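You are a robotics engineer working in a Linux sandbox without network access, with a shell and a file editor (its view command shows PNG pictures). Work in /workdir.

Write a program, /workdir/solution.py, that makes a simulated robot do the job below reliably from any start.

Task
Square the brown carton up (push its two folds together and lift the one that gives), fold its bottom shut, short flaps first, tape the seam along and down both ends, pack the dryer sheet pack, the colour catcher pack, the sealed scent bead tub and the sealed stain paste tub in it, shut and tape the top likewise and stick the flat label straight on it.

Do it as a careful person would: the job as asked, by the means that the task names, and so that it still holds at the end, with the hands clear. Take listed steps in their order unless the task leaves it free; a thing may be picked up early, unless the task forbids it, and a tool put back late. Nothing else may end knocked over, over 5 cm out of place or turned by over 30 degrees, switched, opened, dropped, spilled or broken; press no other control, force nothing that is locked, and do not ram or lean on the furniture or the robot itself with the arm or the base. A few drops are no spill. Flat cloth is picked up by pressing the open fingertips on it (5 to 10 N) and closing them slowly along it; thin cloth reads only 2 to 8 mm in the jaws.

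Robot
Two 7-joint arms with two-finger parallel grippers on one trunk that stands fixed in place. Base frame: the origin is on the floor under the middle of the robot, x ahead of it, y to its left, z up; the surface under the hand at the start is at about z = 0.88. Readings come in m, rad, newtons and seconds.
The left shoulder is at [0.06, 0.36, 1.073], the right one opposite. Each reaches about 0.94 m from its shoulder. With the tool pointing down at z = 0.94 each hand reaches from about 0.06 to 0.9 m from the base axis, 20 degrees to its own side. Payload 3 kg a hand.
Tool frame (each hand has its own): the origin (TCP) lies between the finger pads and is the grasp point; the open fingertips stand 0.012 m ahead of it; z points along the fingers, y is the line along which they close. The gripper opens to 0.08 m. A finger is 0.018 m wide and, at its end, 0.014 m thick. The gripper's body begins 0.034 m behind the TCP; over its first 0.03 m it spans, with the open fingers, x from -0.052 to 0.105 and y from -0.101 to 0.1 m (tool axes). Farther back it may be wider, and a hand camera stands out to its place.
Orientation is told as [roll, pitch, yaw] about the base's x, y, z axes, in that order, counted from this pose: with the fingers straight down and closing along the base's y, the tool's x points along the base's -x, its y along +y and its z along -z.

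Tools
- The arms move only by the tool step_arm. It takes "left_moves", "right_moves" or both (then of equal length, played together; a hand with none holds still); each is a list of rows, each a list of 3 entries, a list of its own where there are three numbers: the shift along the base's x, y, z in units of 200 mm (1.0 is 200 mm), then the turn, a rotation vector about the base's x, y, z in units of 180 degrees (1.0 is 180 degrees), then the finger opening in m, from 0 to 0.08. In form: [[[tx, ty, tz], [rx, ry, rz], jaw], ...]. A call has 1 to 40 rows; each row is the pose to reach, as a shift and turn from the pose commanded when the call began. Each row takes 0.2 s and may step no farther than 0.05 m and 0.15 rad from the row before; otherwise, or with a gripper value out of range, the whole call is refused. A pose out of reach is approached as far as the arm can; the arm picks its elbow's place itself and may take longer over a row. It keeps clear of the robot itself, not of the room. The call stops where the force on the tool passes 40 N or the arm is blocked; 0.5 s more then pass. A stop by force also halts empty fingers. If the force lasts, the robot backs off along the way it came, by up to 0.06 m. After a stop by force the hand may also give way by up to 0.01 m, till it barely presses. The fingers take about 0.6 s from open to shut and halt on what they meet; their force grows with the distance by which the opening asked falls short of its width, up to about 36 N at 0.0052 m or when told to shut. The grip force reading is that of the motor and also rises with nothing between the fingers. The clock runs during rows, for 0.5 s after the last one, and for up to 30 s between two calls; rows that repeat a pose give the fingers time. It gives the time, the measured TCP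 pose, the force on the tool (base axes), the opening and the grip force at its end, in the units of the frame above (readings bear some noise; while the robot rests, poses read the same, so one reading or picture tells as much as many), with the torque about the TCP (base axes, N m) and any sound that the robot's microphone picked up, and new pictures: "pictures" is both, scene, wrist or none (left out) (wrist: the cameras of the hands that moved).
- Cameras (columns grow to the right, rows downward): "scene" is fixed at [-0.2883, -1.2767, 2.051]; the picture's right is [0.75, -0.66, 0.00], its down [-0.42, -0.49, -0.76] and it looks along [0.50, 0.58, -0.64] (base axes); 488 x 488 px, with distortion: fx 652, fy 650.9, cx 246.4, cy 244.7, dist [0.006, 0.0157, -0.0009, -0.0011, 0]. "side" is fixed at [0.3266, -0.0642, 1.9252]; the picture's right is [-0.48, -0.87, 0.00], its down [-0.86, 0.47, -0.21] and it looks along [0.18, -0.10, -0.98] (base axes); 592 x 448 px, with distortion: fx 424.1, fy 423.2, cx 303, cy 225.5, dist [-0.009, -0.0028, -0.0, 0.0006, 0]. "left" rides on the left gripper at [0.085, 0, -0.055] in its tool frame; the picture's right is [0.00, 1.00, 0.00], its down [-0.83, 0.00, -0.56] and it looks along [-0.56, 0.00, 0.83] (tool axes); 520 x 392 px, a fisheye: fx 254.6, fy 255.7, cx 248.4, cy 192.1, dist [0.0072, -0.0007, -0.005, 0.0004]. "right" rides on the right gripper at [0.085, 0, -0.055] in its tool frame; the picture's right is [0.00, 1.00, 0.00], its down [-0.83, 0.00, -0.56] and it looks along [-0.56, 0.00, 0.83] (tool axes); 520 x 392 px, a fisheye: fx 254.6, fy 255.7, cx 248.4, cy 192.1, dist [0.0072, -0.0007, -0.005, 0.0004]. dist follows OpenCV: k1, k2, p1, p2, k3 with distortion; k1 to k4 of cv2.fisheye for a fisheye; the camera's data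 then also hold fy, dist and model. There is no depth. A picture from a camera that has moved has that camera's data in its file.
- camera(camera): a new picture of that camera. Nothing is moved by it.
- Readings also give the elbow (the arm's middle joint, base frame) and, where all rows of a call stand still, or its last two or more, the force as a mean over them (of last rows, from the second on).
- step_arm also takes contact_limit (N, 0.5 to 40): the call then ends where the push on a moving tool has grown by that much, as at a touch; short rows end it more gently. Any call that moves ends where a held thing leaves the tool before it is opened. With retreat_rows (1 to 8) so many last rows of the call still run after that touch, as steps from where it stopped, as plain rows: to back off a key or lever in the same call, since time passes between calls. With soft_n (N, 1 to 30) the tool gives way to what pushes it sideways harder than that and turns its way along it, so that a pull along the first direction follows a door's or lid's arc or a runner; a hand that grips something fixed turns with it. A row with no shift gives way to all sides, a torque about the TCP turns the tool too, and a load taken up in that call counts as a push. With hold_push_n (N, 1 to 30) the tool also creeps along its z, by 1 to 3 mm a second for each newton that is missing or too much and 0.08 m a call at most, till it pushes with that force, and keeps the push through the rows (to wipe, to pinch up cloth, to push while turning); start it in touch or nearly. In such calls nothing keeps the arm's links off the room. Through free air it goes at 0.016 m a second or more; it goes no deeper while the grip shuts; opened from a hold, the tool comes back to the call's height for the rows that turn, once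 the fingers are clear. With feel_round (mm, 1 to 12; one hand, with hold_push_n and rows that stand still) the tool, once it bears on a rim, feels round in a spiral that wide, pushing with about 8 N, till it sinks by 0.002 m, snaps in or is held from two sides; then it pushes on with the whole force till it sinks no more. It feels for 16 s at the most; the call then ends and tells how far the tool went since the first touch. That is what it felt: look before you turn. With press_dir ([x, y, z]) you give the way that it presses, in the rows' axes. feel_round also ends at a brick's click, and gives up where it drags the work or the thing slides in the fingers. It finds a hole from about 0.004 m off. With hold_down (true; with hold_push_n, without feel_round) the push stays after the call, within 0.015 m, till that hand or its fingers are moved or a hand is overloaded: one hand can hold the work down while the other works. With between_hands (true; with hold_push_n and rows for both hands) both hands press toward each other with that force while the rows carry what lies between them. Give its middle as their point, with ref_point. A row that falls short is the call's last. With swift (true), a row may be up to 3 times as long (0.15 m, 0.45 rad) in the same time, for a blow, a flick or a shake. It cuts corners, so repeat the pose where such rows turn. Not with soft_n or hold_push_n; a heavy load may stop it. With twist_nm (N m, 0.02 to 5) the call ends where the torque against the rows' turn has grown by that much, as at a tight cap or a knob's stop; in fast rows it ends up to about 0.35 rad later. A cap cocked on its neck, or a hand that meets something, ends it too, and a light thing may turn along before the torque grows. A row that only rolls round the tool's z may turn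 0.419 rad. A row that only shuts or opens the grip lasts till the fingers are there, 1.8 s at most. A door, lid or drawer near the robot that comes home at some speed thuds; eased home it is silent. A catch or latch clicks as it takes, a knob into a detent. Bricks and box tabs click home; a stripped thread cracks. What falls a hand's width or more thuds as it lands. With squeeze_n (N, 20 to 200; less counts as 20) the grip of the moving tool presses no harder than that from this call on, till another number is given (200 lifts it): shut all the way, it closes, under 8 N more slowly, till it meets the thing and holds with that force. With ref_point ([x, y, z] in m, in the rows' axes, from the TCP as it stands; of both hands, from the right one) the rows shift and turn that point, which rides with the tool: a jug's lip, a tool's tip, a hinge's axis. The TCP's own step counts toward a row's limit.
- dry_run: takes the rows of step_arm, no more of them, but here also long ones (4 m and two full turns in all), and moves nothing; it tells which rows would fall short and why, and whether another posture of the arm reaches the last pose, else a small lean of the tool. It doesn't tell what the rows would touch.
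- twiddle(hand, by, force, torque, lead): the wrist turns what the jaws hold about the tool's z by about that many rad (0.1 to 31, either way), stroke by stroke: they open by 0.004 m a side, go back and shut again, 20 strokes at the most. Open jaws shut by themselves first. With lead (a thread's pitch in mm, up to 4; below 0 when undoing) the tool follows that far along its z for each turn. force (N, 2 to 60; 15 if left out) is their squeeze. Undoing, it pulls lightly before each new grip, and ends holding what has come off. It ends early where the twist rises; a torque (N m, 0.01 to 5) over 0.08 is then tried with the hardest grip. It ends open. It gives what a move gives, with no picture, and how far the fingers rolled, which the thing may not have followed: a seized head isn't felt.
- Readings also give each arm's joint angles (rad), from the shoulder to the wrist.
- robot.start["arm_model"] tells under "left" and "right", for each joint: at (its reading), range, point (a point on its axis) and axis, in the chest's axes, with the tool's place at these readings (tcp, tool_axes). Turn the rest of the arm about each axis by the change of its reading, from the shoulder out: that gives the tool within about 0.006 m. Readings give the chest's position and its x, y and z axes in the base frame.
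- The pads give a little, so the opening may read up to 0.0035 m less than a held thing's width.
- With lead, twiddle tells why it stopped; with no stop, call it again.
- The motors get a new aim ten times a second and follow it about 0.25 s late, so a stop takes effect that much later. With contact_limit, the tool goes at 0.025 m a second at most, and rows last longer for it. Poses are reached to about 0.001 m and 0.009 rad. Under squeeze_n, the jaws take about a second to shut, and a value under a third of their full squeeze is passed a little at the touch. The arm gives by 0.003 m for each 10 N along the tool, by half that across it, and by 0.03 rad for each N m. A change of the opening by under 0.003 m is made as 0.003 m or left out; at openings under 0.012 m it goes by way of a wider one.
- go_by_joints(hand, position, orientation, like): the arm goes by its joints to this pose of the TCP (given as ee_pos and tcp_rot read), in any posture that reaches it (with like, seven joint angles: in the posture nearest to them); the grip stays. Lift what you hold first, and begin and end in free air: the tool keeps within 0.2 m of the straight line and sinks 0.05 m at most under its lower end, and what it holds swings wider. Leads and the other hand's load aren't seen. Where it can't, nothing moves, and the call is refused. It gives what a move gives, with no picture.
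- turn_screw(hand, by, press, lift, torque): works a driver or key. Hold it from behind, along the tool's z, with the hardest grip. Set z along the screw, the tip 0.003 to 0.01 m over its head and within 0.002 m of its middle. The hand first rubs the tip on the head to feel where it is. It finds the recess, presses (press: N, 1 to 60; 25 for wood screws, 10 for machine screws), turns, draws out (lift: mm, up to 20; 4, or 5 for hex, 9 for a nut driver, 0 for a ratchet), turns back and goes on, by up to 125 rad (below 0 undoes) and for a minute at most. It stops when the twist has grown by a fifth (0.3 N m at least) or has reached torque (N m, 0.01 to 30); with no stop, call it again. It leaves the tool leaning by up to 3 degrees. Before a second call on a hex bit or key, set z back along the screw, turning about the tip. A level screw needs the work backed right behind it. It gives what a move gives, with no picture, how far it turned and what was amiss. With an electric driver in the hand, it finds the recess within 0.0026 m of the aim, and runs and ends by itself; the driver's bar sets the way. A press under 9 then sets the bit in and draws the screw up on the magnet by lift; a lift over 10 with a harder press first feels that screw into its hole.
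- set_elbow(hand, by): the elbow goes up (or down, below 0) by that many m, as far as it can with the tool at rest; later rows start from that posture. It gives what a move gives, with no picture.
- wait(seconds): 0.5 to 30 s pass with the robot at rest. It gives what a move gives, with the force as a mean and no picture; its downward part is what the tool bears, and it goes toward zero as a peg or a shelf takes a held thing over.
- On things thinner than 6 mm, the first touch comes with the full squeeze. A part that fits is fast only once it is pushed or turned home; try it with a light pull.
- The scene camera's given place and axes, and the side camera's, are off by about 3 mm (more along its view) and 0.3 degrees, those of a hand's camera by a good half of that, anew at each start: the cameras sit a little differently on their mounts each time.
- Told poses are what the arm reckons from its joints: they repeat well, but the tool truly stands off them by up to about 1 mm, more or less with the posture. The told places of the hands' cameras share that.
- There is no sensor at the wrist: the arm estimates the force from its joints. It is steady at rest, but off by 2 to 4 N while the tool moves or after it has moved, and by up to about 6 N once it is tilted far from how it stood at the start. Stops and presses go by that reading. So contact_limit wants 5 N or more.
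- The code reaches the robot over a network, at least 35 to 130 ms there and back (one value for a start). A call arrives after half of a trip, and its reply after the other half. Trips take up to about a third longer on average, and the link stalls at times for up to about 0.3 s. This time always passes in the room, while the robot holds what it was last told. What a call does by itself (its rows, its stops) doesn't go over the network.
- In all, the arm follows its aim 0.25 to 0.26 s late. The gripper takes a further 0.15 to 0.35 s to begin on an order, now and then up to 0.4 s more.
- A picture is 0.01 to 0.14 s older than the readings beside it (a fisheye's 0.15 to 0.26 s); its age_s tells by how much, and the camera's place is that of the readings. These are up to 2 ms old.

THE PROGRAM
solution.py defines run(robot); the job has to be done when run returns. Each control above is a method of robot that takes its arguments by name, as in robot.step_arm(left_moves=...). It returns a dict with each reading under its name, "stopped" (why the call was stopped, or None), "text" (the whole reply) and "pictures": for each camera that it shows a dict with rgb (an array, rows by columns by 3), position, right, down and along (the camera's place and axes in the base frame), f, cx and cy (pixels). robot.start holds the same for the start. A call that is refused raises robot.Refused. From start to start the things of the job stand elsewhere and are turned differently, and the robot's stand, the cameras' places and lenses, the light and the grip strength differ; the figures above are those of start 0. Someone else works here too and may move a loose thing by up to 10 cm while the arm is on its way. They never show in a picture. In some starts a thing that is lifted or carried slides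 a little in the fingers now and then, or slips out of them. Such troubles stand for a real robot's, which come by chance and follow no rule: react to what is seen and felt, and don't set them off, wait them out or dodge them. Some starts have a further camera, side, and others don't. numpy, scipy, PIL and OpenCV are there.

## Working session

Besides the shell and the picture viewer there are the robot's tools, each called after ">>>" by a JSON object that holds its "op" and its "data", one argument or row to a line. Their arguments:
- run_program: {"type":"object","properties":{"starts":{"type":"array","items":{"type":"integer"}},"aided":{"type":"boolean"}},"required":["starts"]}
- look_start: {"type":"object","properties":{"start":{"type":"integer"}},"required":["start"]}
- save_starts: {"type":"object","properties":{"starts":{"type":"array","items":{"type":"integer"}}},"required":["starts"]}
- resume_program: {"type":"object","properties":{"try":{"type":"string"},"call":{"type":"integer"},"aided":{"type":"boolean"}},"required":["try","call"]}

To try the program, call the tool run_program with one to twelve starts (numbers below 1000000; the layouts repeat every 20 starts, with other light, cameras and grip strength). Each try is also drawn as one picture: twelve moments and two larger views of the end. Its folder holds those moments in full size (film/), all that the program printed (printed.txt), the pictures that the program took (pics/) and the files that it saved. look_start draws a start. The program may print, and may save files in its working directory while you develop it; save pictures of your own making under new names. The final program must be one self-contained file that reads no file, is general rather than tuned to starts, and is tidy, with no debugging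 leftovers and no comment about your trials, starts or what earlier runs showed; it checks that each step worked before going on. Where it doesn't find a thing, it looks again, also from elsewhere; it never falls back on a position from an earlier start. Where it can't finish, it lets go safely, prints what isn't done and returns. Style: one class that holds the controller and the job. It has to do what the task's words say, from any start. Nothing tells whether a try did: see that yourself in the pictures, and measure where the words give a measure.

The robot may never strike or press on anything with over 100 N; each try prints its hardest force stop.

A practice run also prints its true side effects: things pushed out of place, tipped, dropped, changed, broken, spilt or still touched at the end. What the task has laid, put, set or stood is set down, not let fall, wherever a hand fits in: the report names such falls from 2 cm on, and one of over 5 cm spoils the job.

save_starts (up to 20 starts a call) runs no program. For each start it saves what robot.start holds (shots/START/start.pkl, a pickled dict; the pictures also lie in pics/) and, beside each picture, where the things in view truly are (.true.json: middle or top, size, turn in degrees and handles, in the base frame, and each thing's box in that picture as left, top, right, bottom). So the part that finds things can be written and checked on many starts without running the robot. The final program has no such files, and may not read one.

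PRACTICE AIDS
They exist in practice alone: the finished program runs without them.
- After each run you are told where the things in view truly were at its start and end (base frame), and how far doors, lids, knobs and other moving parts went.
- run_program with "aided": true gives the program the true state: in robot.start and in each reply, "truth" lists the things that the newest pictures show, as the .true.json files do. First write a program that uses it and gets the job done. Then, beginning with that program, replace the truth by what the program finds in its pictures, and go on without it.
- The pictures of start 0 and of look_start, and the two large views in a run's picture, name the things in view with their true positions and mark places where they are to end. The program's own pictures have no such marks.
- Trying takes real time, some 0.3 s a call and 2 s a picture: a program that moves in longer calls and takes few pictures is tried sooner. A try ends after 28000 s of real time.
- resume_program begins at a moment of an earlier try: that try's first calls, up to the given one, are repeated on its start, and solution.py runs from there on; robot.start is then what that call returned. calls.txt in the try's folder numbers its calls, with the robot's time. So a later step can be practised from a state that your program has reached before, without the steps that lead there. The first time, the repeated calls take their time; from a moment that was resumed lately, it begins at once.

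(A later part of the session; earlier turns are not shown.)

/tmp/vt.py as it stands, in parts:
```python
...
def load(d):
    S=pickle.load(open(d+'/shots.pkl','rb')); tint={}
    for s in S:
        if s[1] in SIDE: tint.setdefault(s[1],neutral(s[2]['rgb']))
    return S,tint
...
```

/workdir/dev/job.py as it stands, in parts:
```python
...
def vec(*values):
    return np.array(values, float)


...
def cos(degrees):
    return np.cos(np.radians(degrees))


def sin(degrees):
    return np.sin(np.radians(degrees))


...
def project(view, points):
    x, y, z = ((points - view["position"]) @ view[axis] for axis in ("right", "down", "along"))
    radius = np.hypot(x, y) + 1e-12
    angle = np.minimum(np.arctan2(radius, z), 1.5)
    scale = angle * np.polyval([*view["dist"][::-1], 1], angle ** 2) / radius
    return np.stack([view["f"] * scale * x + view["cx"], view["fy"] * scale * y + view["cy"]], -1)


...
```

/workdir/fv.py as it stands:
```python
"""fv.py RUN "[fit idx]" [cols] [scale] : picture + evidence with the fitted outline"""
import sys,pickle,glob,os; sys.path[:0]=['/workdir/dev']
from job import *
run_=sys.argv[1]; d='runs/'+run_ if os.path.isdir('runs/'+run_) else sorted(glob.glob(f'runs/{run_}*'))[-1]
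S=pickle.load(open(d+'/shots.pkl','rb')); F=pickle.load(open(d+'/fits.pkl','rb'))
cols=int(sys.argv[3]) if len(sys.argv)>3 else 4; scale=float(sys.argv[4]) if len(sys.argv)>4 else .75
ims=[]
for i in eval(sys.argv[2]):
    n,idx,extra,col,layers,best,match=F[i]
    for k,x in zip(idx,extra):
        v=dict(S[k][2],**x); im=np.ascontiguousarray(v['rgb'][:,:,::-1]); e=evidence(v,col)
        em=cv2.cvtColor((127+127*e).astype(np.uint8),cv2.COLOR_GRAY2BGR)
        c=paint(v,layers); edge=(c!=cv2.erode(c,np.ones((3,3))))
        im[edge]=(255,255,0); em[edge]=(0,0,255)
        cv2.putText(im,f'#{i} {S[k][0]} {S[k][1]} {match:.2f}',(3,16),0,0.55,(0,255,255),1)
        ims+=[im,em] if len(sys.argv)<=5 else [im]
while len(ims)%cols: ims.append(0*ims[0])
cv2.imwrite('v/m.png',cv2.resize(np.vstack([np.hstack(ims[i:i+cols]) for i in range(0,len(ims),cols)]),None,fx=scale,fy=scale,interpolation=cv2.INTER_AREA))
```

>>> {"op": "resume_program", "data": {
  "try": "068_start6",
  "call": 138,
  "aided": true
}}

```text
start 6: the program ran to its end; ended at 997 s after 300 calls; force stops 0; side effects: none; picture: runs/070_start6/film.png
truly, at the start (base frame, m): brown carton middle [0.521, -0.093, 0.882], turned -81.0 degrees; dryer sheet pack middle [0.52, 0.225, 0.917], turned -90.0 degrees; brown carton inside top [0.482, -0.099, 0.976], turned -81.0 degrees; colour catcher pack middle [0.52, 0.115, 0.915], turned -90.0 degrees; sealed scent bead tub middle [0.44, 0.225, 0.916], turned -90.0 degrees; sealed stain paste tub middle [0.44, 0.115, 0.912], turned -90.0 degrees; flat label middle [0.64, 0.17, 0.967], turned -90.0 degrees; label feeder middle [0.666, 0.17, 0.929], turned -90.0 degrees; brown carton back top flap middle [0.642, -0.261, 0.892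], turned to 0.0 degrees (shut 90.0, open 0.0); brown carton back wall middle [0.55, -0.275, 0.892], turned to 178.0 degrees (shut 90.0, open 0.0); brown carton right top flap middle [0.64, -0.274, 0.885], turned to -0.0 degrees (shut 90.0, open 0.0); carton leaflet middle [0.806, -0.166, 1.013], turned -90.0 degrees; brown carton right wall middle [0.552, -0.288, 0.885], turned to 2.0 degrees (shut 90.0, open 0.0); supplies work board middle [0.565, 0.17, 0.886], turned -90.0 degrees; brown carton back bottom flap middle [0.459, -0.29, 0.892], turned to 0.0 degrees (shut 90.0, open 0.0); brown carton right bottom flap middle [0.465, -0.302, 0.885], turned to -0.0 degrees (shut 90.0, open 0.0)
truly, at the end (base frame, m): brown carton middle [0.516, -0.063, 0.927], turned -9.0 degrees; colour catcher pack middle [0.461, -0.189, 0.91], turned 81.0 degrees; sealed stain paste tub middle [0.47, -0.112, 0.907], turned -58.0 degrees; flat label middle [0.515, -0.112, 0.975], turned -101.0 degrees; brown carton right top flap middle [0.561, -0.165, 0.969], turned to 90.0 degrees (shut 90.0, open 0.0); brown carton front top flap middle [0.508, -0.11, 0.973], turned to 90.2 degrees (shut 90.0, open 0.0); brown carton back top flap middle [0.494, -0.203, 0.973], turned to 90.2 degrees (shut 90.0, open 0.0); brown carton left top flap middle [0.442, -0.147, 0.969], turned to 90.0 degrees (shut 90.0, open 0.0); brown carton right wall middle [0.607, -0.173, 0.927], turned to 89.9 degrees (shut 90.0, open 0.0); brown carton left wall middle [0.396, -0.14, 0.927], turned to 89.9 degrees (shut 90.0, open 0.0); brown carton right bottom flap middle [0.561, -0.165, 0.885], turned to 89.7 degrees (shut 90.0, open 0.0); brown carton back wall middle [0.487, -0.25, 0.927], turned to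 90.1 degrees (shut 90.0, open 0.0); brown carton front bottom flap middle [0.508, -0.11, 0.882], turned to 90.0 degrees (shut 90.0, open 0.0); brown carton back bottom flap middle [0.494, -0.203, 0.882], turned to 90.0 degrees (shut 90.0, open 0.0); brown carton left bottom flap middle [0.442, -0.147, 0.885], turned to 89.7 degrees (shut 90.0, open 0.0); carton leaflet middle [0.807, -0.165, 1.013], turned -90.0 degrees
truly, parts that move: brown carton back top flap turns from 90 (shut) to 0 (open) degrees: 0 at the start, 0 to 90.3 on the way, 90.2 at the end; brown carton back wall turns from 90 (shut) to 0 (open) degrees: 178 at the start, 90.1 to 178 on the way, 90.1 at the end; brown carton right top flap turns from 90 (shut) to 0 (open) degrees: -0 at the start, -121.9 to 90.4 on the way, 90 at the end; brown carton right wall turns from 90 (shut) to 0 (open) degrees: 2 at the start, 2 to 89.9 on the way, 89.9 at the end; brown carton back bottom flap turns from 90 (shut) to 0 (open) degrees: 0 at the start, 0 to 90.3 on the way, 90 at the end; brown carton right bottom flap turns from 90 (shut) to 0 (open) degrees: -0 at the start, -0 to 90 on the way, 89.7 at the end; brown carton front bottom flap turns from 90 (shut) to 0 (open) degrees: 90.2 at the start, 90 to 90.3 on the way, 90 at the end; brown carton left bottom flap turns from 90 (shut) to 0 (open) degrees: 90 at the start, 89.7 to 90 on the way, 89.7 at the end
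Done.
Done.
Done.
```

```bash
cd /workdir; cut -c1-170 runs/070_start6/trace.txt | grep -v -E "stand_back|relax|slide:[0-9]+ t=|take_gun.* t=|put_back"
```

```text
[138] STEP 7 tape the rest of the bottom
[139] FIT#0 tape_end:735 card [ 0.5302 -0.1556 42.      2.25   98.     86.     84.875  90.    ] match 0.70 0.6s
[139]    ERR carton True [ 0.1 -0.3  0.5] -1.0 tilt 90 bBf=90 bw=90 fBf=90 lBf=90 lw=90 rBf=90 rw=90
[141] FIT#1 tape_end:736/take_gun:714 red [ 0.4912 -0.4987  0.9375] match 0.81 0.4s
[141]    ERR tape gun [-1.6 -0.4] -0.1 tilt 0 z 0.921
[144] FIT#2 take_gun:716/pick:417 red [ 0.492  -0.4975  0.9375] match 0.77 0.4s
[144]    ERR tape gun [-0.8  0.8] -0.1 tilt 0 z 0.921
[146] FIT#3 take_gun:716/pick:417 red [ 0.4955 -0.4975  1.0938] match 0.79 0.3s
[146]    ERR tape gun [2.7 0.8] 0.1 tilt 0 z 0.921
[151] tape_end:737 t=353 l F[3, 0, 1] w80.0 
[152] tape_end:738 t=356 l F[1, 1, 0] w80.0 
[153] tape_end:739 t=357 l F[2, 0, 21] w80.0 
[154] FIT#4 tape_end:740 card [ 0.5292 -0.1544 42.5     0.     90.     90.     90.     90.    ] match 0.75 0.1s
[154]    ERR carton True [-0.9 -0.1  0.5] -0.5 tilt 90 bBf=90 bw=90 fBf=90 ftf=2 lBf=90 lw=90 rBf=90 rw=90
[155] tape_end:745 t=363 r F[-2, 1, -4] w22.0 
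[156] tape_end:747 t=365 r F[0, 3, -5] w22.0 
[157] tape_end:748 t=368 r F[3, -1, -6] w22.3 heard: rip
[158] tape_end:755 t=374 r F[0, 4, -4] w22.0 
[159] tape_end:756/press_roller:728 t=375 r F[0, 3, 3] w22.0 heard: rip
[160] tape_end:756/press_roller:728 t=376 r F[0, 3, 3] w22.0 
[161] tape_end:756/press_roller:728 t=377 r F[0, 3, 6] w22.0 
[162] tape_end:757 t=379 r F[1, 1, 4] w22.0 heard: rip, rip
[163] tape_end:758 t=382 l F[3, 0, 1] w80.0 
[164] tape_end:759 t=384 r F[2, 1, 7] w22.0 heard: rip, rip
[165] tape_end:760 t=387 r F[-3, 3, -5] w22.0 heard: snap
[172] FIT#5 tape_end:763 card [ 0.5302 -0.1559 42.5     1.3125 88.75   90.     85.     90.    ] match 0.70 0.6s
[172]    ERR carton True [ 0.1 -0.6  0.5] -0.5 tilt 90 bBf=90 bw=90 fBf=90 lBf=90 lw=90 rBf=90 rw=90
[172] STEP 8 set it straight
[172] FIT#6 slide:593 card [ 0.53   -0.1559 42.5     1.3125 88.25   90.     84.25   90.    ] match 0.70 0.5s
[183] FIT#7 slide:607 card [ 0.5035 -0.1684  1.      1.     87.     90.     87.125  90.    ] match 0.67 0.4s
[183]    ERR carton True [ 0.7 -1.4  0.5] 1.0 tilt 90 bBf=90 fBf=90 lBf=90 lw=90 rBf=90 rw=90
[183] STEP 9 turn it upright
[183] FIT#8 turn_upright:579 card [ 0.5035 -0.1684  1.      1.125  86.75   90.     87.25   90.    ] match 0.67 0.4s
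[184] turn_upright:582/roll_over:558 t=435 r F[1, 0, 2] w80.0 
[185] turn_upright:582/roll_over:559 t=440 l F[3, -1, 1] w0.0 r F[-1, 3, 1] w70.1 
[186] turn_upright:582/roll_over:560 t=441 l F[3, 0, 1] w0.0 r F[-1, 3, 0] w70.1 
[187] turn_upright:582/roll_over:561 t=443 l F[2, 8, -1] w0.0 r F[-3, -7, 1] w70.1 
[188] turn_upright:582/roll_over:562 t=445 l F[4, 8, -1] w0.0 r F[-3, -5, -2] w70.1 
[189] turn_upright:582/roll_over:563 t=452 l F[4, 10, 1] w0.0 r F[-3, -6, 0] w70.4 
[190] turn_upright:582/roll_over:564 t=455 l F[2, 0, 1] w0.0 r F[0, 4, 1] w70.1 
[191] turn_upright:582/roll_over:565 t=456 l F[2, 1, 0] w0.0 r F[0, 2, -2] w70.1 
[197] FIT#9 turn_upright:585 card [ 0.4997 -0.1704  0.     -0.1875  2.25   -2.     -1.125   0.25  ] match 0.69 0.4s
[197]    ERR carton True [ 1.5 -0.4  0.2] 0.0 tilt 90 btf=1 lw=90 rw=90
[197] STEP 10 spread its short flaps
[197] FIT#10 spread_flaps:672 card [ 0.4997 -0.1704  0.     -0.1875  2.25   -2.     -1.125   0.25  ] match 0.69 0.4s
[198] spread_flaps:673 t=467 l F[2, 2, 1] w79.7 r F[0, 0, 2] w80.0 
[199] spread_flaps:675 t=473 l F[2, 0, 3] w79.4 r F[1, 0, 6] w80.0 
[200] spread_flaps:676 t=484 l F[2, 0, 2] w79.4 r F[1, 1, 6] w80.0 
[201] spread_flaps:677 t=486 l F[1, 1, 0] w79.7 r F[-1, 0, 1] w80.0 
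[202] spread_flaps:678 t=487 l F[2, 0, 1] w79.7 r F[0, 2, 1] w80.0 
[205] FIT#11 spread_flaps:680 card [  0.4992  -0.1944   0.       0.25     2.625  -73.      -1.875  -69.875 ] match 0.68 0.4s
[205]    ERR carton True [1.  0.6 0.2] 0.0 tilt 90 btf=1 ltf=-74 lw=90 rtf=-74 rw=90
[205] STEP 11 pack the goods
[205] FIT#12 pack:863 card [  0.4992  -0.1939   0.       0.4375   3.     -72.      -1.875  -69.75  ] match 0.68 0.5s
[206] pack:864 t=493 l F[3, 0, 0] w79.7 
[207] FIT#13 pack:867 stain paste tub [0.4395 0.1159 0.625 ] match 0.80 0.3s
[207]    ERR stain paste tub [-0.5  0.9] -89.4 tilt 0 z 0.912
[207] FIT#14 pack:867 scent bead tub [0.4391 0.2252 0.625 ] match 0.80 0.3s
[207]    ERR scent bead tub [-0.9  0.2] -89.4 tilt 0 z 0.916
[207] FIT#15 pack:867 colour catcher pack [ 0.5197  0.1157 -0.625 ] match 0.71 0.6s
[207]    ERR colour catcher pack [-0.3  0.7] -0.6 tilt 0 z 0.915
[207] FIT#16 pack:867 dryer sheet pack [0.5199 0.2263 0.    ] match 0.76 0.6s
[207]    ERR dryer sheet pack [-0.1  1.3] 0.0 tilt 0 z 0.917
[208] pack:872/pack_one:826 t=499 l F[2, -2, 0] w79.7 r F[0, -1, 2] w80.0 
[209] pack:872/pack_one:828 t=503 r F[0, 0, 2] w80.0 
[210] FIT#17 pack:872/pack_one:829 stain paste tub [0.4401 0.1138 0.625 ] match 0.77 0.2s
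[210]    ERR stain paste tub [ 0.1 -1.2] -89.4 tilt 0 z 0.912
[211] pack_one:832/pick:416 t=505 r F[0, -1, 2] w75.0 
[212] FIT#18 pack_one:832/pick:417 stain paste tub [0.4395 0.1153 0.625 ] match 0.68 0.3s
[212]    ERR stain paste tub [-0.5  0.3] -89.4 tilt 0 z 0.912
[213] pack_one:832/pick:416 t=507 r F[-2, 0, 2] w75.0 
[214] FIT#19 pack_one:832/pick:417 stain paste tub [0.4399 0.1157 0.625 ] match 0.56 0.2s
[214]    ERR stain paste tub [-0.1  0.7] -89.4 tilt 0 z 0.912
[215] pack_one:832/pick:416 t=508 r F[0, 1, 3] w75.0 
[216] FIT#20 pack_one:832/pick:417 stain paste tub [0.4395 0.1144 0.625 ] match 0.55 0.2s
[216]    ERR stain paste tub [-0.5 -0.6] -89.4 tilt 0 z 0.912
[217] pack_one:832/pick:423 t=510 r F[0, 0, 2] w75.0 
[218] pack_one:832/pick:426 t=513 r F[-1, 0, 2] w52.1 
[219] pack:872/pack_one:848 t=514 r F[0, 1, -1] w52.1 
[220] pack:872/pack_one:849 t=520 r F[-1, 0, -1] w52.1 
[221] pack:872/pack_one:851 t=521 r F[0, -1, 2] w52.1 
[222] pack:872/pack_one:852 t=524 r F[2, 0, 2] w52.1 
[223] pack:872/pack_one:855 t=526 r F[1, 0, 2] w65.1 
[224] pack:872/pack_one:857 t=527 r F[0, 0, 1] w65.1 
[225] FIT#21 pack:872/pack_one:859 stain paste tub [ 0.4576 -0.2332  0.    ] match 0.60 0.2s
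[225]    ERR stain paste tub [-2.4  0.8] -41.0 tilt 0 z 0.907
[226] pack:872/pack_one:860 t=530 r F[0, -1, 3] w80.0 
[227] pack:872/pack_one:826 t=534 l F[1, 1, 0] w79.7 r F[-1, 0, 2] w80.0 
[228] pack:872/pack_one:828 t=537 l F[2, 0, 0] w79.7 
[229] FIT#22 pack:872/pack_one:829 scent bead tub [0.4393 0.2263 0.625 ] match 0.72 0.2s
[229]    ERR scent bead tub [-0.7  1.3] -89.4 tilt 0 z 0.916
[230] pack_one:832/pick:416 t=539 l F[2, 0, -1] w70.7 
[231] FIT#23 pack_one:832/pick:417 scent bead tub [0.4385 0.2261 0.625 ] match 0.65 0.3s
[231]    ERR scent bead tub [-1.5  1.1] -89.4 tilt 0 z 0.916
[232] pack_one:832/pick:416 t=541 l F[2, 0, 0] w70.7 
[233] FIT#24 pack_one:832/pick:417 scent bead tub [0.4387 0.2265 0.625 ] match 0.57 0.3s
[233]    ERR scent bead tub [-1.3  1.5] -89.4 tilt 0 z 0.916
[234] pack_one:832/pick:416 t=542 l F[2, -1, 0] w70.7 
[235] FIT#25 pack_one:832/pick:417 scent bead tub [0.4389 0.2263 0.625 ] match 0.55 0.2s
[235]    ERR scent bead tub [-1.1  1.3] -89.4 tilt 0 z 0.916
[236] pack_one:832/pick:423 t=545 l F[1, 0, 0] w70.7 
[237] pack_one:832/pick:426 t=547 l F[1, 0, 0] w48.0 
[238] pack:872/pack_one:848 t=549 l F[1, -1, -1] w48.0 
[239] pack:872/pack_one:849 t=554 l F[2, 0, -1] w48.0 
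[240] pack:872/pack_one:851 t=555 l F[1, 1, 0] w48.0 
[241] pack:872/pack_one:852 t=558 l F[2, 0, -1] w48.0 
[242] pack:872/pack_one:855 t=560 l F[2, 0, 0] w60.8 
[243] pack:872/pack_one:857 t=561 l F[2, 2, -1] w60.8 
[244] FIT#26 pack:872/pack_one:859 scent bead tub [ 0.4555 -0.1511  0.    ] match 0.50 0.3s
[244]    ERR scent bead tub [-2.5  0.9] 44.0 tilt 0 z 0.911
[245] pack:872/pack_one:860 t=564 l F[2, 0, 0] w80.0 
[246] pack:872/pack_one:826 t=569 l F[2, 0, 1] w80.0 r F[0, -1, 2] w80.0 
[247] pack:872/pack_one:828 t=573 r F[0, -1, 2] w80.0 
[248] FIT#27 pack:872/pack_one:829 colour catcher pack [0.5197 0.1165 1.0938] match 0.79 0.4s
[248]    ERR colour catcher pack [-0.3  1.5] 1.1 tilt 0 z 0.915
[249] pack_one:832/pick:416 t=575 r F[0, 1, 1] w53.9 
[250] FIT#28 pack_one:832/pick:417 colour catcher pack [0.5201 0.1142 0.7812] match 0.76 0.4s
[250]    ERR colour catcher pack [ 0.1 -0.8] 0.8 tilt 0 z 0.915
[251] pack_one:832/pick:416 t=576 r F[0, 0, 2] w53.9 
[252] FIT#29 pack_one:832/pick:417 colour catcher pack [ 0.5201  0.115  -0.4688] match 0.70 0.4s
[252]    ERR colour catcher pack [0.1 0. ] -0.5 tilt 0 z 0.915
[253] pack_one:832/pick:416 t=578 r F[0, -1, 2] w53.9 
[254] FIT#30 pack_one:832/pick:417 colour catcher pack [0.5199 0.1142 0.1562] match 0.69 0.5s
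[254]    ERR colour catcher pack [-0.1 -0.8] 0.2 tilt 0 z 0.915
[255] pack_one:832/pick:423 t=580 r F[0, 1, 4] w53.9 
[256] pack_one:832/pick:426 t=583 r F[0, 0, 4] w31.0 
[257] pack:872/pack_one:848 t=584 r F[0, 0, 0] w31.0 
[258] pack:872/pack_one:849 t=588 r F[0, 2, 1] w31.0 
[259] pack:872/pack_one:851 t=590 r F[-1, -2, 2] w31.0 
[260] pack:872/pack_one:852 t=593 r F[0, -1, 3] w31.0 
[261] pack:872/pack_one:855 t=594 r F[-1, -1, 3] w44.0 
[262] pack:872/pack_one:857 t=596 r F[0, 0, 2] w44.0 
[263] FIT#31 pack:872/pack_one:859 colour catcher pack [ 0.5365 -0.2289 88.125 ] match 0.68 0.4s
[263]    ERR colour catcher pack [0.5 1.1] -0.9 tilt 0 z 0.91
[264] pack:872/pack_one:860 t=598 r F[0, -2, 2] w80.0 
[265] pack:872/pack_one:826 t=602 l F[1, 1, 0] w80.0 r F[0, -1, 0] w80.0 
[266] pack:872/pack_one:828 t=605 l F[3, 2, 0] w80.0 
[267] FIT#32 pack:872/pack_one:829 dryer sheet pack [0.5187 0.2263 0.9375] match 0.78 0.5s
[267]    ERR dryer sheet pack [-1.3  1.3] 0.9 tilt 0 z 0.917
[268] pack_one:832/pick:416 t=607 l F[1, 0, 0] w58.0 
[269] FIT#33 pack_one:832/pick:417 dryer sheet pack [ 0.5195  0.2275 -0.7812] match 0.75 0.4s
[269]    ERR dryer sheet pack [-0.5  2.5] -0.8 tilt 0 z 0.917
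[270] pack_one:832/pick:416 t=609 l F[2, 0, 0] w58.0 
[271] FIT#34 pack_one:832/pick:417 dryer sheet pack [ 0.5195  0.2303 -1.25  ] match 0.64 0.4s
[271]    ERR dryer sheet pack [-0.5  5.3] -1.2 tilt 0 z 0.917
[272] pack_one:832/pick:416 t=610 l F[2, -1, -1] w58.0 
[273] FIT#35 pack_one:832/pick:417 dryer sheet pack [ 0.5197  0.2269 -0.625 ] match 0.60 0.4s
[273]    ERR dryer sheet pack [-0.3  1.9] -0.6 tilt 0 z 0.917
[274] pack_one:832/pick:423 t=612 l F[1, 0, 0] w58.0 
[275] pack_one:832/pick:426 t=615 l F[1, 0, 0] w35.0 
[276] pack:872/pack_one:848 t=617 l F[2, 1, -1] w35.0 
[277] pack:872/pack_one:849 t=621 l F[2, 1, 0] w35.0 
[278] pack:872/pack_one:851 t=622 l F[1, 2, -1] w35.0 
[279] pack:872/pack_one:852 t=625 l F[2, 1, -1] w35.0 
[280] pack:872/pack_one:855 t=627 l F[3, 2, 0] w48.0 
[281] pack:872/pack_one:857 t=628 l F[1, 0, 0] w48.0 
[282] FIT#36 pack:872/pack_one:859 dryer sheet pack [ 0.5385 -0.1564 90.625 ] match 0.61 0.5s
[282]    ERR dryer sheet pack [0.5 0.6] 0.6 tilt 0 z 0.912
[283] pack:872/pack_one:860 t=631 l F[2, -1, 0] w80.0 
[284] pack:876 t=633 l F[1, 2, -1] w80.0 r F[-1, 0, 1] w80.0 
[290] FIT#37 pack:879 card [  0.4992  -0.1939  -0.5      0.5      2.5    -72.5     -1.25   -72.5   ] match 0.69 0.4s
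[290]    ERR carton True [1.  1.1 0.2] -0.5 tilt 90 btf=1 ltf=-74 lw=90 rtf=-74 rw=90
[290] FIT#38 pack:881 stain paste tub [ 0.4576 -0.2322  0.    ] match 0.67 0.2s
[290]    ERR stain paste tub [-2.4  1.8] -41.0 tilt 0 z 0.907
[290] FIT#39 pack:881 scent bead tub [ 0.456  -0.1515  0.    ] match 0.55 0.2s
[290]    ERR scent bead tub [-2.   0.5] 44.0 tilt 0 z 0.911
[290] FIT#40 pack:881 colour catcher pack [ 0.5377 -0.2268 91.5625] match 0.69 0.2s
[290]    ERR colour catcher pack [1.7 3.2] 2.6 tilt 0 z 0.91
[290] FIT#41 pack:881 dryer sheet pack [  0.5402  -0.1562 -87.1875] match 0.75 0.2s
[290]    ERR dryer sheet pack [2.2 0.8] 2.8 tilt 0 z 0.912
[290] STEP 12 raise the short flaps
[290] FIT#42 raise_flaps:686 card [  0.4992  -0.1939  -0.5      0.9375   2.375  -72.625   -1.25   -72.    ] match 0.69 0.4s
[291] raise_flaps:687 t=646 l F[2, 1, 0] w80.0 r F[-1, 0, 2] w80.0 
[292] raise_flaps:688 t=652 l F[2, 2, 2] w80.0 r F[0, -2, 2] w80.0 
[293] raise_flaps:689 t=658 l F[2, 2, 2] w80.0 r F[0, -2, 2] w80.0 
[294] raise_flaps:690 t=660 l F[3, 1, 0] w80.0 r F[-1, 2, 3] w80.0 
[295] raise_flaps:691 t=661 l F[2, 2, 0] w80.0 r F[0, 1, 0] w80.0 
[301] FIT#43 raise_flaps:694 card [ 0.4992 -0.1939 -0.5     1.5     2.75    0.     -1.5     1.5   ] match 0.70 0.4s
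[301]    ERR carton True [2.  1.8 0.2] 0.5 tilt 90 btf=1 ltf=1 lw=90 rtf=-1 rw=90
[301] STEP 13 fold its top shut
[301] FIT#44 fold_flaps:644 card [ 0.4992 -0.1939 -0.5     1.5     2.75    0.     -1.5     1.5   ] match 0.70 0.4s
[302] fold_flaps:645 t=670 l F[2, 1, 0] w80.0 r F[-1, 4, 2] w80.0 
[303] fold_flaps:646 t=673 l F[2, 2, 3] w79.7 r F[-2, -3, 2] w79.7 
[304] fold_flaps:648 t=675 l F[4, 2, 7] w79.7 r F[-2, 0, 7] w79.0 
[305] fold_flaps:649 t=678 l F[-1, 2, 11] w27.6 r F[-7, -1, 12] w28.2 
[306] fold_flaps:650 t=680 r F[0, 4, 2] w28.2 
[307] fold_flaps:651 t=686 r F[-1, 0, 3] w79.7 
[308] fold_flaps:652 t=690 r F[4, -1, 7] w79.7 
[309] fold_flaps:653 t=693 l F[3, 1, 1] w59.5 
[310] fold_flaps:654 t=695 l F[3, 1, -1] w34.7 
[311] fold_flaps:655 t=699 l F[2, 0, 14] w34.4 
[312] fold_flaps:656 t=700 l F[2, -1, 1] w34.7 r F[0, 1, 0] w79.7 
[315] FIT#45 fold_flaps:658 card [ 0.5032 -0.1956  1.3     0.125  49.5    85.     44.5    85.    ] match 0.64 0.5s
[315]    ERR carton True [-0.   0.7  0.2] 0.3 tilt 90 btf=49 ftf=45 ltf=87 lw=90 rtf=88 rw=90
[315] STEP 14 turn one end of the top to the gun
[315] FIT#46 present_end:722/slide:593 card [ 0.5037 -0.1959  1.8    -0.125  47.75   85.     44.75   85.    ] match 0.64 0.7s
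[326] FIT#47 present_end:722/slide:607 card [ 0.532  -0.1556 42.      3.5    51.75   89.     49.     85.    ] match 0.74 0.6s
[326]    ERR carton True [0.9 1.3 0.2] 0.0 tilt 90 btf=51 bw=90 ftf=50 ltf=88 rtf=88 rw=90
[326] STEP 15 tape that end of the top
[326] FIT#48 tape_end:735 card [ 0.532  -0.1556 42.      1.875  52.     85.     49.125  85.    ] match 0.74 0.5s
[328] FIT#49 tape_end:736/take_gun:714 red [ 0.4974 -0.5139  6.25  ] match 0.81 0.3s
[328]    ERR tape gun [0.8 0.2] 0.2 tilt 0 z 0.921
[331] FIT#50 take_gun:716/pick:417 red [ 0.4966 -0.5131  6.25  ] match 0.78 0.4s
[331]    ERR tape gun [0.  1.1] 0.2 tilt 0 z 0.921
[333] FIT#51 take_gun:716/pick:417 red [ 0.4939 -0.5131  6.0938] match 0.77 0.3s
[333]    ERR tape gun [-2.7  1.1] 0.1 tilt 0 z 0.921
[338] tape_end:737 t=754 l F[1, 0, 0] w79.7 
[339] tape_end:738 t=756 l F[1, -1, 6] w79.4 
[340] tape_end:739 t=758 l F[2, 2, 23] w79.7 
[341] FIT#52 tape_end:740 card [ 0.5302 -0.1561 42.5     0.     90.     90.     90.     90.    ] match 0.75 0.1s
[341]    ERR carton True [-0.8  0.8  0.2] 0.5 tilt 90 bBf=90 btf=90 bw=90 fBf=90 ftf=90 lBf=90 ltf=90 rBf=90 rtf=90 rw=90
[342] tape_end:745 t=763 r F[-3, 2, -5] w22.0 
[343] tape_end:747 t=765 r F[-1, 3, -4] w22.0 
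[344] tape_end:748 t=768 r F[2, -2, -5] w22.3 heard: rip, snap, rip
[345] tape_end:755 t=773 r F[0, 1, -4] w22.0 heard: rip
[346] tape_end:756/press_roller:728 t=774 r F[0, 1, 1] w22.0 
[347] tape_end:756/press_roller:728 t=775 r F[0, 1, 4] w22.0 
[348] tape_end:756/press_roller:728 t=775 r F[0, 1, 6] w22.0 
[349] tape_end:757 t=778 r F[2, 0, 7] w22.0 heard: rip, rip
[350] tape_end:758 t=780 l F[3, 0, 1] w79.7 
[351] tape_end:759 t=782 r F[1, 0, 5] w22.0 heard: rip, rip
[352] tape_end:760 t=786 r F[-1, 2, -5] w22.0 heard: snap
[359] FIT#53 tape_end:763 card [ 0.532  -0.1561 41.5     3.     85.25   90.     87.     90.    ] match 0.75 0.4s
[359]    ERR carton True [0.9 0.8 0.2] -0.5 tilt 90 btf=90 bw=90 ftf=90 ltf=90 rtf=90 rw=90
[359] STEP 16 turn the other end of the top to the gun
[359] FIT#54 present_end:722/slide:593 card [ 0.532  -0.1561 41.5     2.9375 87.     90.     86.75   90.    ] match 0.75 0.3s
[372] FIT#55 present_end:722/slide:607 card [ 0.5347 -0.1534 39.25    2.25   88.25   90.     88.375  90.    ] match 0.76 0.7s
[372]    ERR carton True [1.  1.9 0.2] 0.2 tilt 90 btf=90 bw=90 ftf=90 ltf=90 lw=90 rtf=90
[372] STEP 17 tape the rest of the top
[372] FIT#56 tape_end:735 card [ 0.5347 -0.1534 39.25    2.25   87.     90.     88.375  90.    ] match 0.76 0.5s
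[374] FIT#57 tape_end:736/take_gun:714 red [ 0.4953 -0.5143  6.0938] match 0.82 0.3s
[374]    ERR tape gun [-0.2 -1.2] 0.1 tilt 0 z 0.921
[377] FIT#58 take_gun:716/pick:417 red [ 0.4949 -0.5139  6.0938] match 0.77 0.3s
[377]    ERR tape gun [-0.7 -0.8] 0.1 tilt 0 z 0.921
[379] FIT#59 take_gun:716/pick:417 red [ 0.492  -0.5137  6.0938] match 0.72 0.3s
[379]    ERR tape gun [-3.6 -0.5] 0.1 tilt 0 z 0.921
[384] tape_end:737 t=863 l F[2, 1, -1] w79.7 
[385] tape_end:738 t=865 l F[1, 0, 2] w79.7 
[386] tape_end:739 t=867 l F[1, 0, 22] w79.7 
[387] FIT#60 tape_end:740 card [ 0.534  -0.1554 39.125   0.     90.     90.     90.     90.    ] match 0.75 0.1s
[387]    ERR carton True [ 0.2 -0.1  0.2] 0.1 tilt 90 bBf=90 btf=90 bw=90 fBf=90 ftf=90 lBf=90 ltf=90 lw=90 rBf=90 rtf=90
[388] tape_end:745 t=873 r F[-1, 2, -5] w22.0 
[389] tape_end:747 t=874 r F[-2, 2, -3] w22.0 
[390] tape_end:748 t=878 r F[2, -2, -5] w22.6 heard: rip, snap, rip
[391] tape_end:755 t=882 r F[-1, 2, -2] w22.0 heard: rip
[392] tape_end:756/press_roller:728 t=883 r F[0, 2, 6] w22.0 
[393] tape_end:756/press_roller:728 t=884 r F[0, 2, 7] w22.0 
[394] tape_end:756/press_roller:728 t=885 r F[0, 2, 9] w22.0 
[395] tape_end:757 t=887 r F[1, 0, 9] w22.0 heard: rip, rip
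[396] tape_end:758 t=890 l F[2, 0, 1] w79.7 
[397] tape_end:759 t=892 r F[0, 1, 9] w22.3 heard: rip, rip
[398] tape_end:760 t=895 r F[-2, 1, -4] w22.0 heard: snap
[405] FIT#61 tape_end:763 card [ 0.536  -0.1554 39.      2.5625 84.     90.     85.625  90.    ] match 0.74 0.4s
[405]    ERR carton True [ 2.2 -0.1  0.2] 0.0 tilt 90 btf=90 bw=90 ftf=90 ltf=90 lw=90 rtf=90
[405] STEP 18 turn it for the label
[405] FIT#62 slide:593 card [ 0.5352 -0.1544 38.5     2.375  84.5    90.     84.875  90.    ] match 0.74 0.5s
[416] FIT#63 slide:607 card [ 0.5027 -0.1554 78.875   2.125  83.     90.     82.75   90.    ] match 0.70 0.6s
[416]    ERR carton True [2.5 0.7 0.2] -2.1 tilt 90 btf=90 bw=90 ftf=90 ltf=90 lw=90 rtf=90
[416] STEP 19 stick the label on
[416] FIT#64 stick_label:905 card [ 0.5027 -0.1554 78.875   2.125  82.625  90.     82.75   90.    ] match 0.70 0.4s
[417] stick_label:906/take_label:890 t=947 l F[1, 0, 0] w79.7 
[418] FIT#65 stick_label:906/take_label:891 not dark [ 0.6405  0.1709 -0.625 ] match 0.56 0.6s
[418]    ERR label [0.5 0.9] -0.6 tilt 0 z 0.967
[419] stick_label:906/take_label:893 t=950 l F[0, 1, -1] w39.7 
[420] stick_label:906/take_label:894 t=951 l F[0, 1, 1] w39.7 
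[421] stick_label:906/take_label:895 t=953 l F[-2, 1, 13] w0.6 
[422] stick_label:906/take_label:896 t=956 l F[1, 1, 1] w0.3 
[423] stick_label:906/take_label:897 t=958 l F[0, 2, 0] w0.3 
[424] stick_label:908 t=965 r F[0, -2, 2] w80.0 
[425] stick_label:909 t=968 l F[0, 0, 1] w0.3 
[426] stick_label:910 t=971 l F[2, 0, 10] w0.3 
[427] stick_label:911 t=973 r F[1, 0, 2] w40.0 
[428] stick_label:912 t=975 r F[-3, -1, 13] w39.7 
[429] stick_label:913 t=977 l F[-2, 1, 4] w12.4 
[430] stick_label:914 t=979 l F[0, 0, 1] w12.4 
[431] stick_label:915 t=981 l F[0, 1, -1] w12.4 
[432] stick_label:917 t=984 r F[-3, -1, 14] w39.7 
[433] stick_label:917 t=986 r F[-2, -2, 12] w39.7 
[434] stick_label:917 t=989 r F[-3, 0, 13] w40.0 
[435] stick_label:917 t=992 r F[-2, -3, 13] w39.7 
[436] stick_label:917 t=995 r F[-3, -3, 12] w39.4 
[437] stick_label:918 t=997 r F[1, -1, 2] w80.0 
[437] STEP 20 check the label
[438] FIT#66 check_label:928 not card [ 0.0465 -0.0055 -1.125 ] match 0.59 0.1s
```

View /workdir/runs/070_start6/film.png

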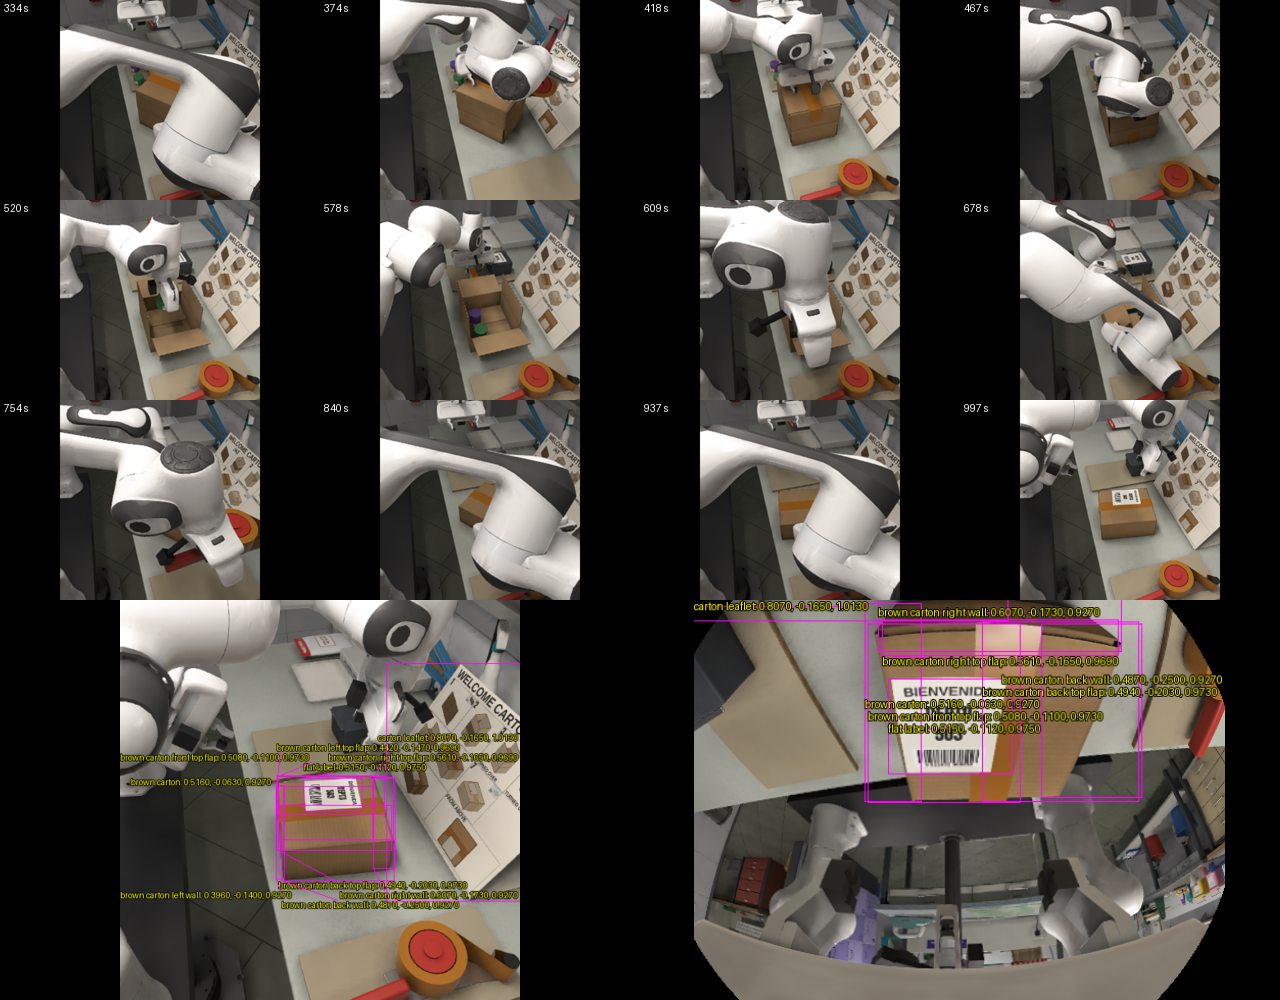

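```bash
cd /workdir && cp dev/job.py dev/job_070.py && python3 fv.py 070 "[61,63,65,66]" 4 0.9
```

```text
(no output)
```

View /workdir/v/m.png

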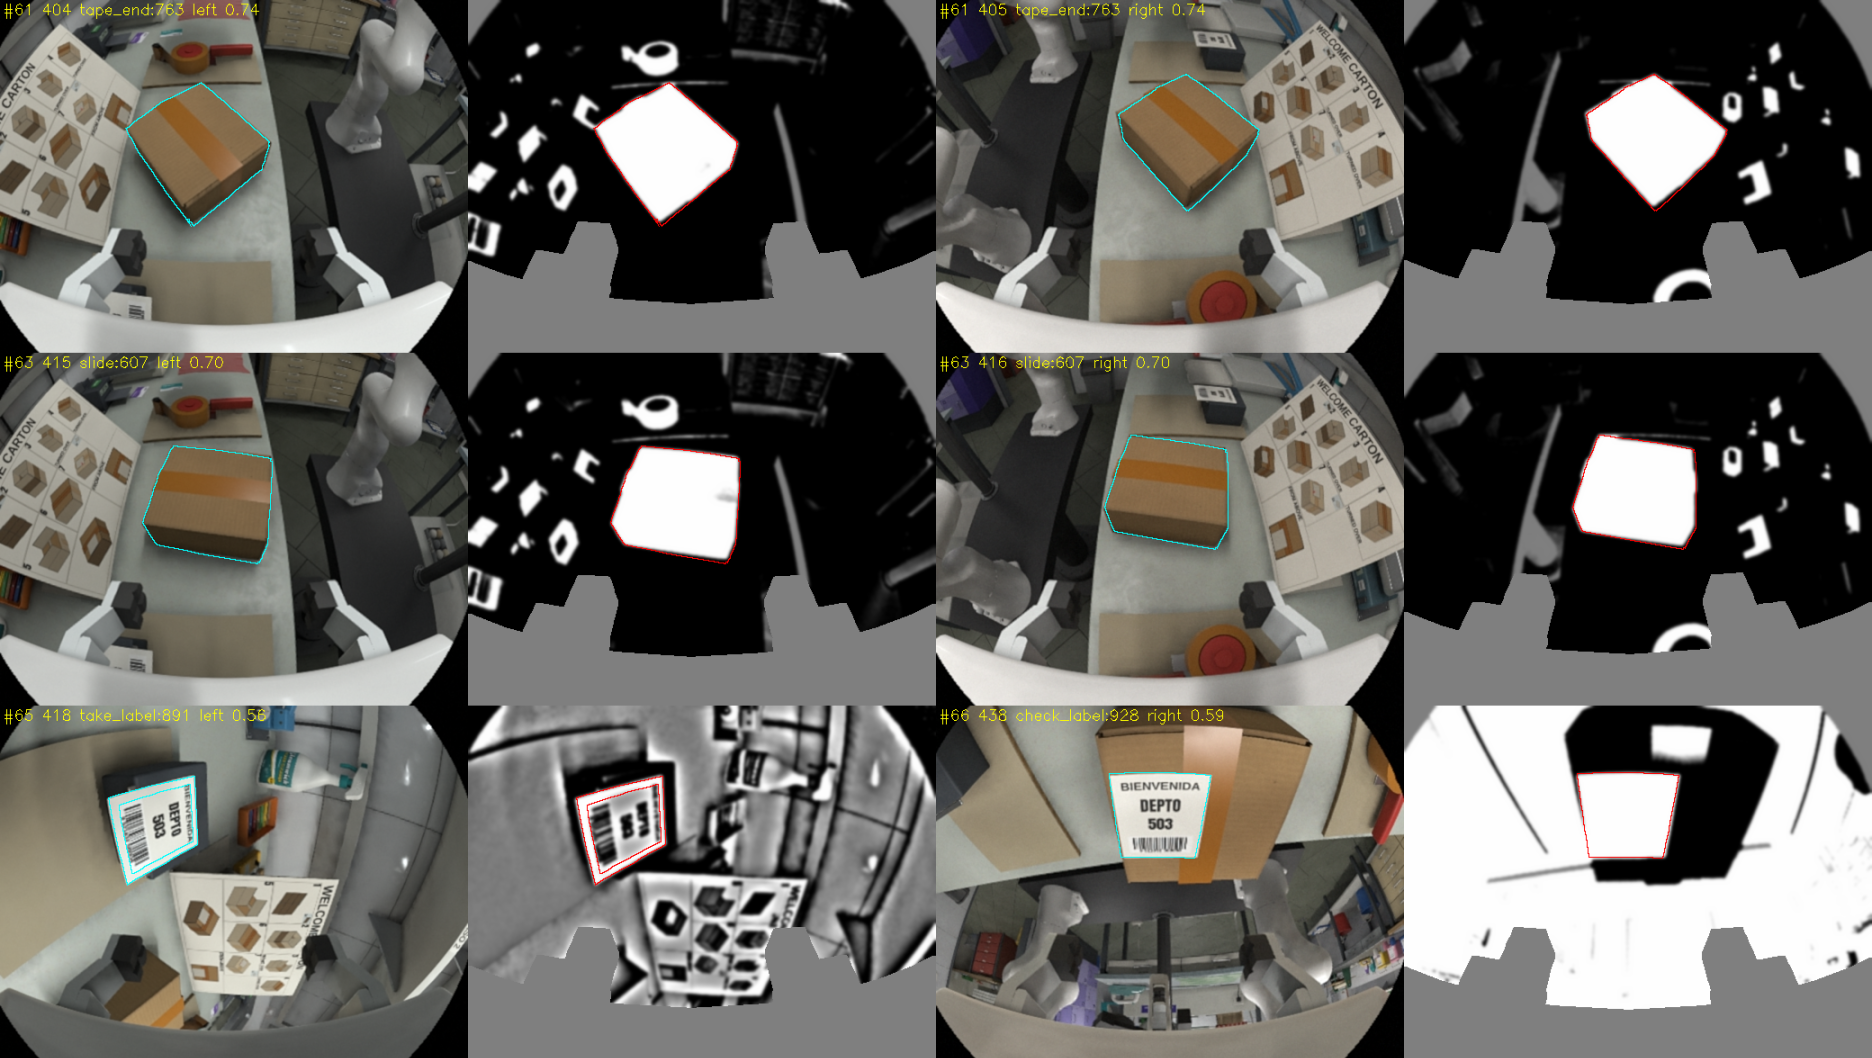

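```bash
cd /workdir && grep -il "goal" shots/*/pics/*.json | head -3; python3 - <<'EOF'
import pickle,sys,json,glob
sys.path[:0]=['dev']
from job import *
S=pickle.load(open('runs/070_start6/shots.pkl','rb'))
for s in S[-3:]:
    for k,t in s[3].items():
        if 'label' in k or 'inside' in k: print(t)
S0=pickle.load(open('runs/065_start6/shots.pkl','rb'))
# rectify the leaflet
ims=[]
for s in (S0[4],S0[6],S[-2]):
    v=s[2]; u,w=np.meshgrid(np.linspace(.2,-.2,800),np.linspace(.3,0,600))
    P=vec(.71,-.166,.88)+u[...,None]*Y+w[...,None]*vec(sin(20),0,cos(20))
    px=project(v,P).astype(np.float32); ims.append(cv2.remap(v['rgb'][:,:,::-1],px,None,cv2.INTER_CUBIC))
cv2.imwrite('v/m.png',np.hstack(ims[::2]))
EOF
```

```text
{'name': 'flat label', 'centre': [0.64, 0.17, 0.967], 'size': [0.091, 0.114, 0.0], 'yaw': -90.0, 'tilt': 0, 'foot_top_z': [0.966, 0.968]}
{'name': 'label feeder', 'centre': [0.666, 0.17, 0.929], 'size': [0.12, 0.118, 0.075], 'yaw': -90.0, 'tilt': 0, 'foot_top_z': [0.892, 0.967]}
{'name': 'flat label', 'centre': [0.64, 0.17, 0.967], 'size': [0.091, 0.114, 0.0], 'yaw': -90.0, 'tilt': 0, 'foot_top_z': [0.966, 0.968]}
{'name': 'label feeder', 'centre': [0.666, 0.17, 0.929], 'size': [0.12, 0.118, 0.075], 'yaw': -90.0, 'tilt': 0, 'foot_top_z': [0.892, 0.967]}
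{'name': 'flat label', 'centre': [0.515, -0.112, 0.975], 'size': [0.091, 0.114, 0.0], 'yaw': -101.0, 'tilt': 0, 'foot_top_z': [0.974, 0.975]}
```

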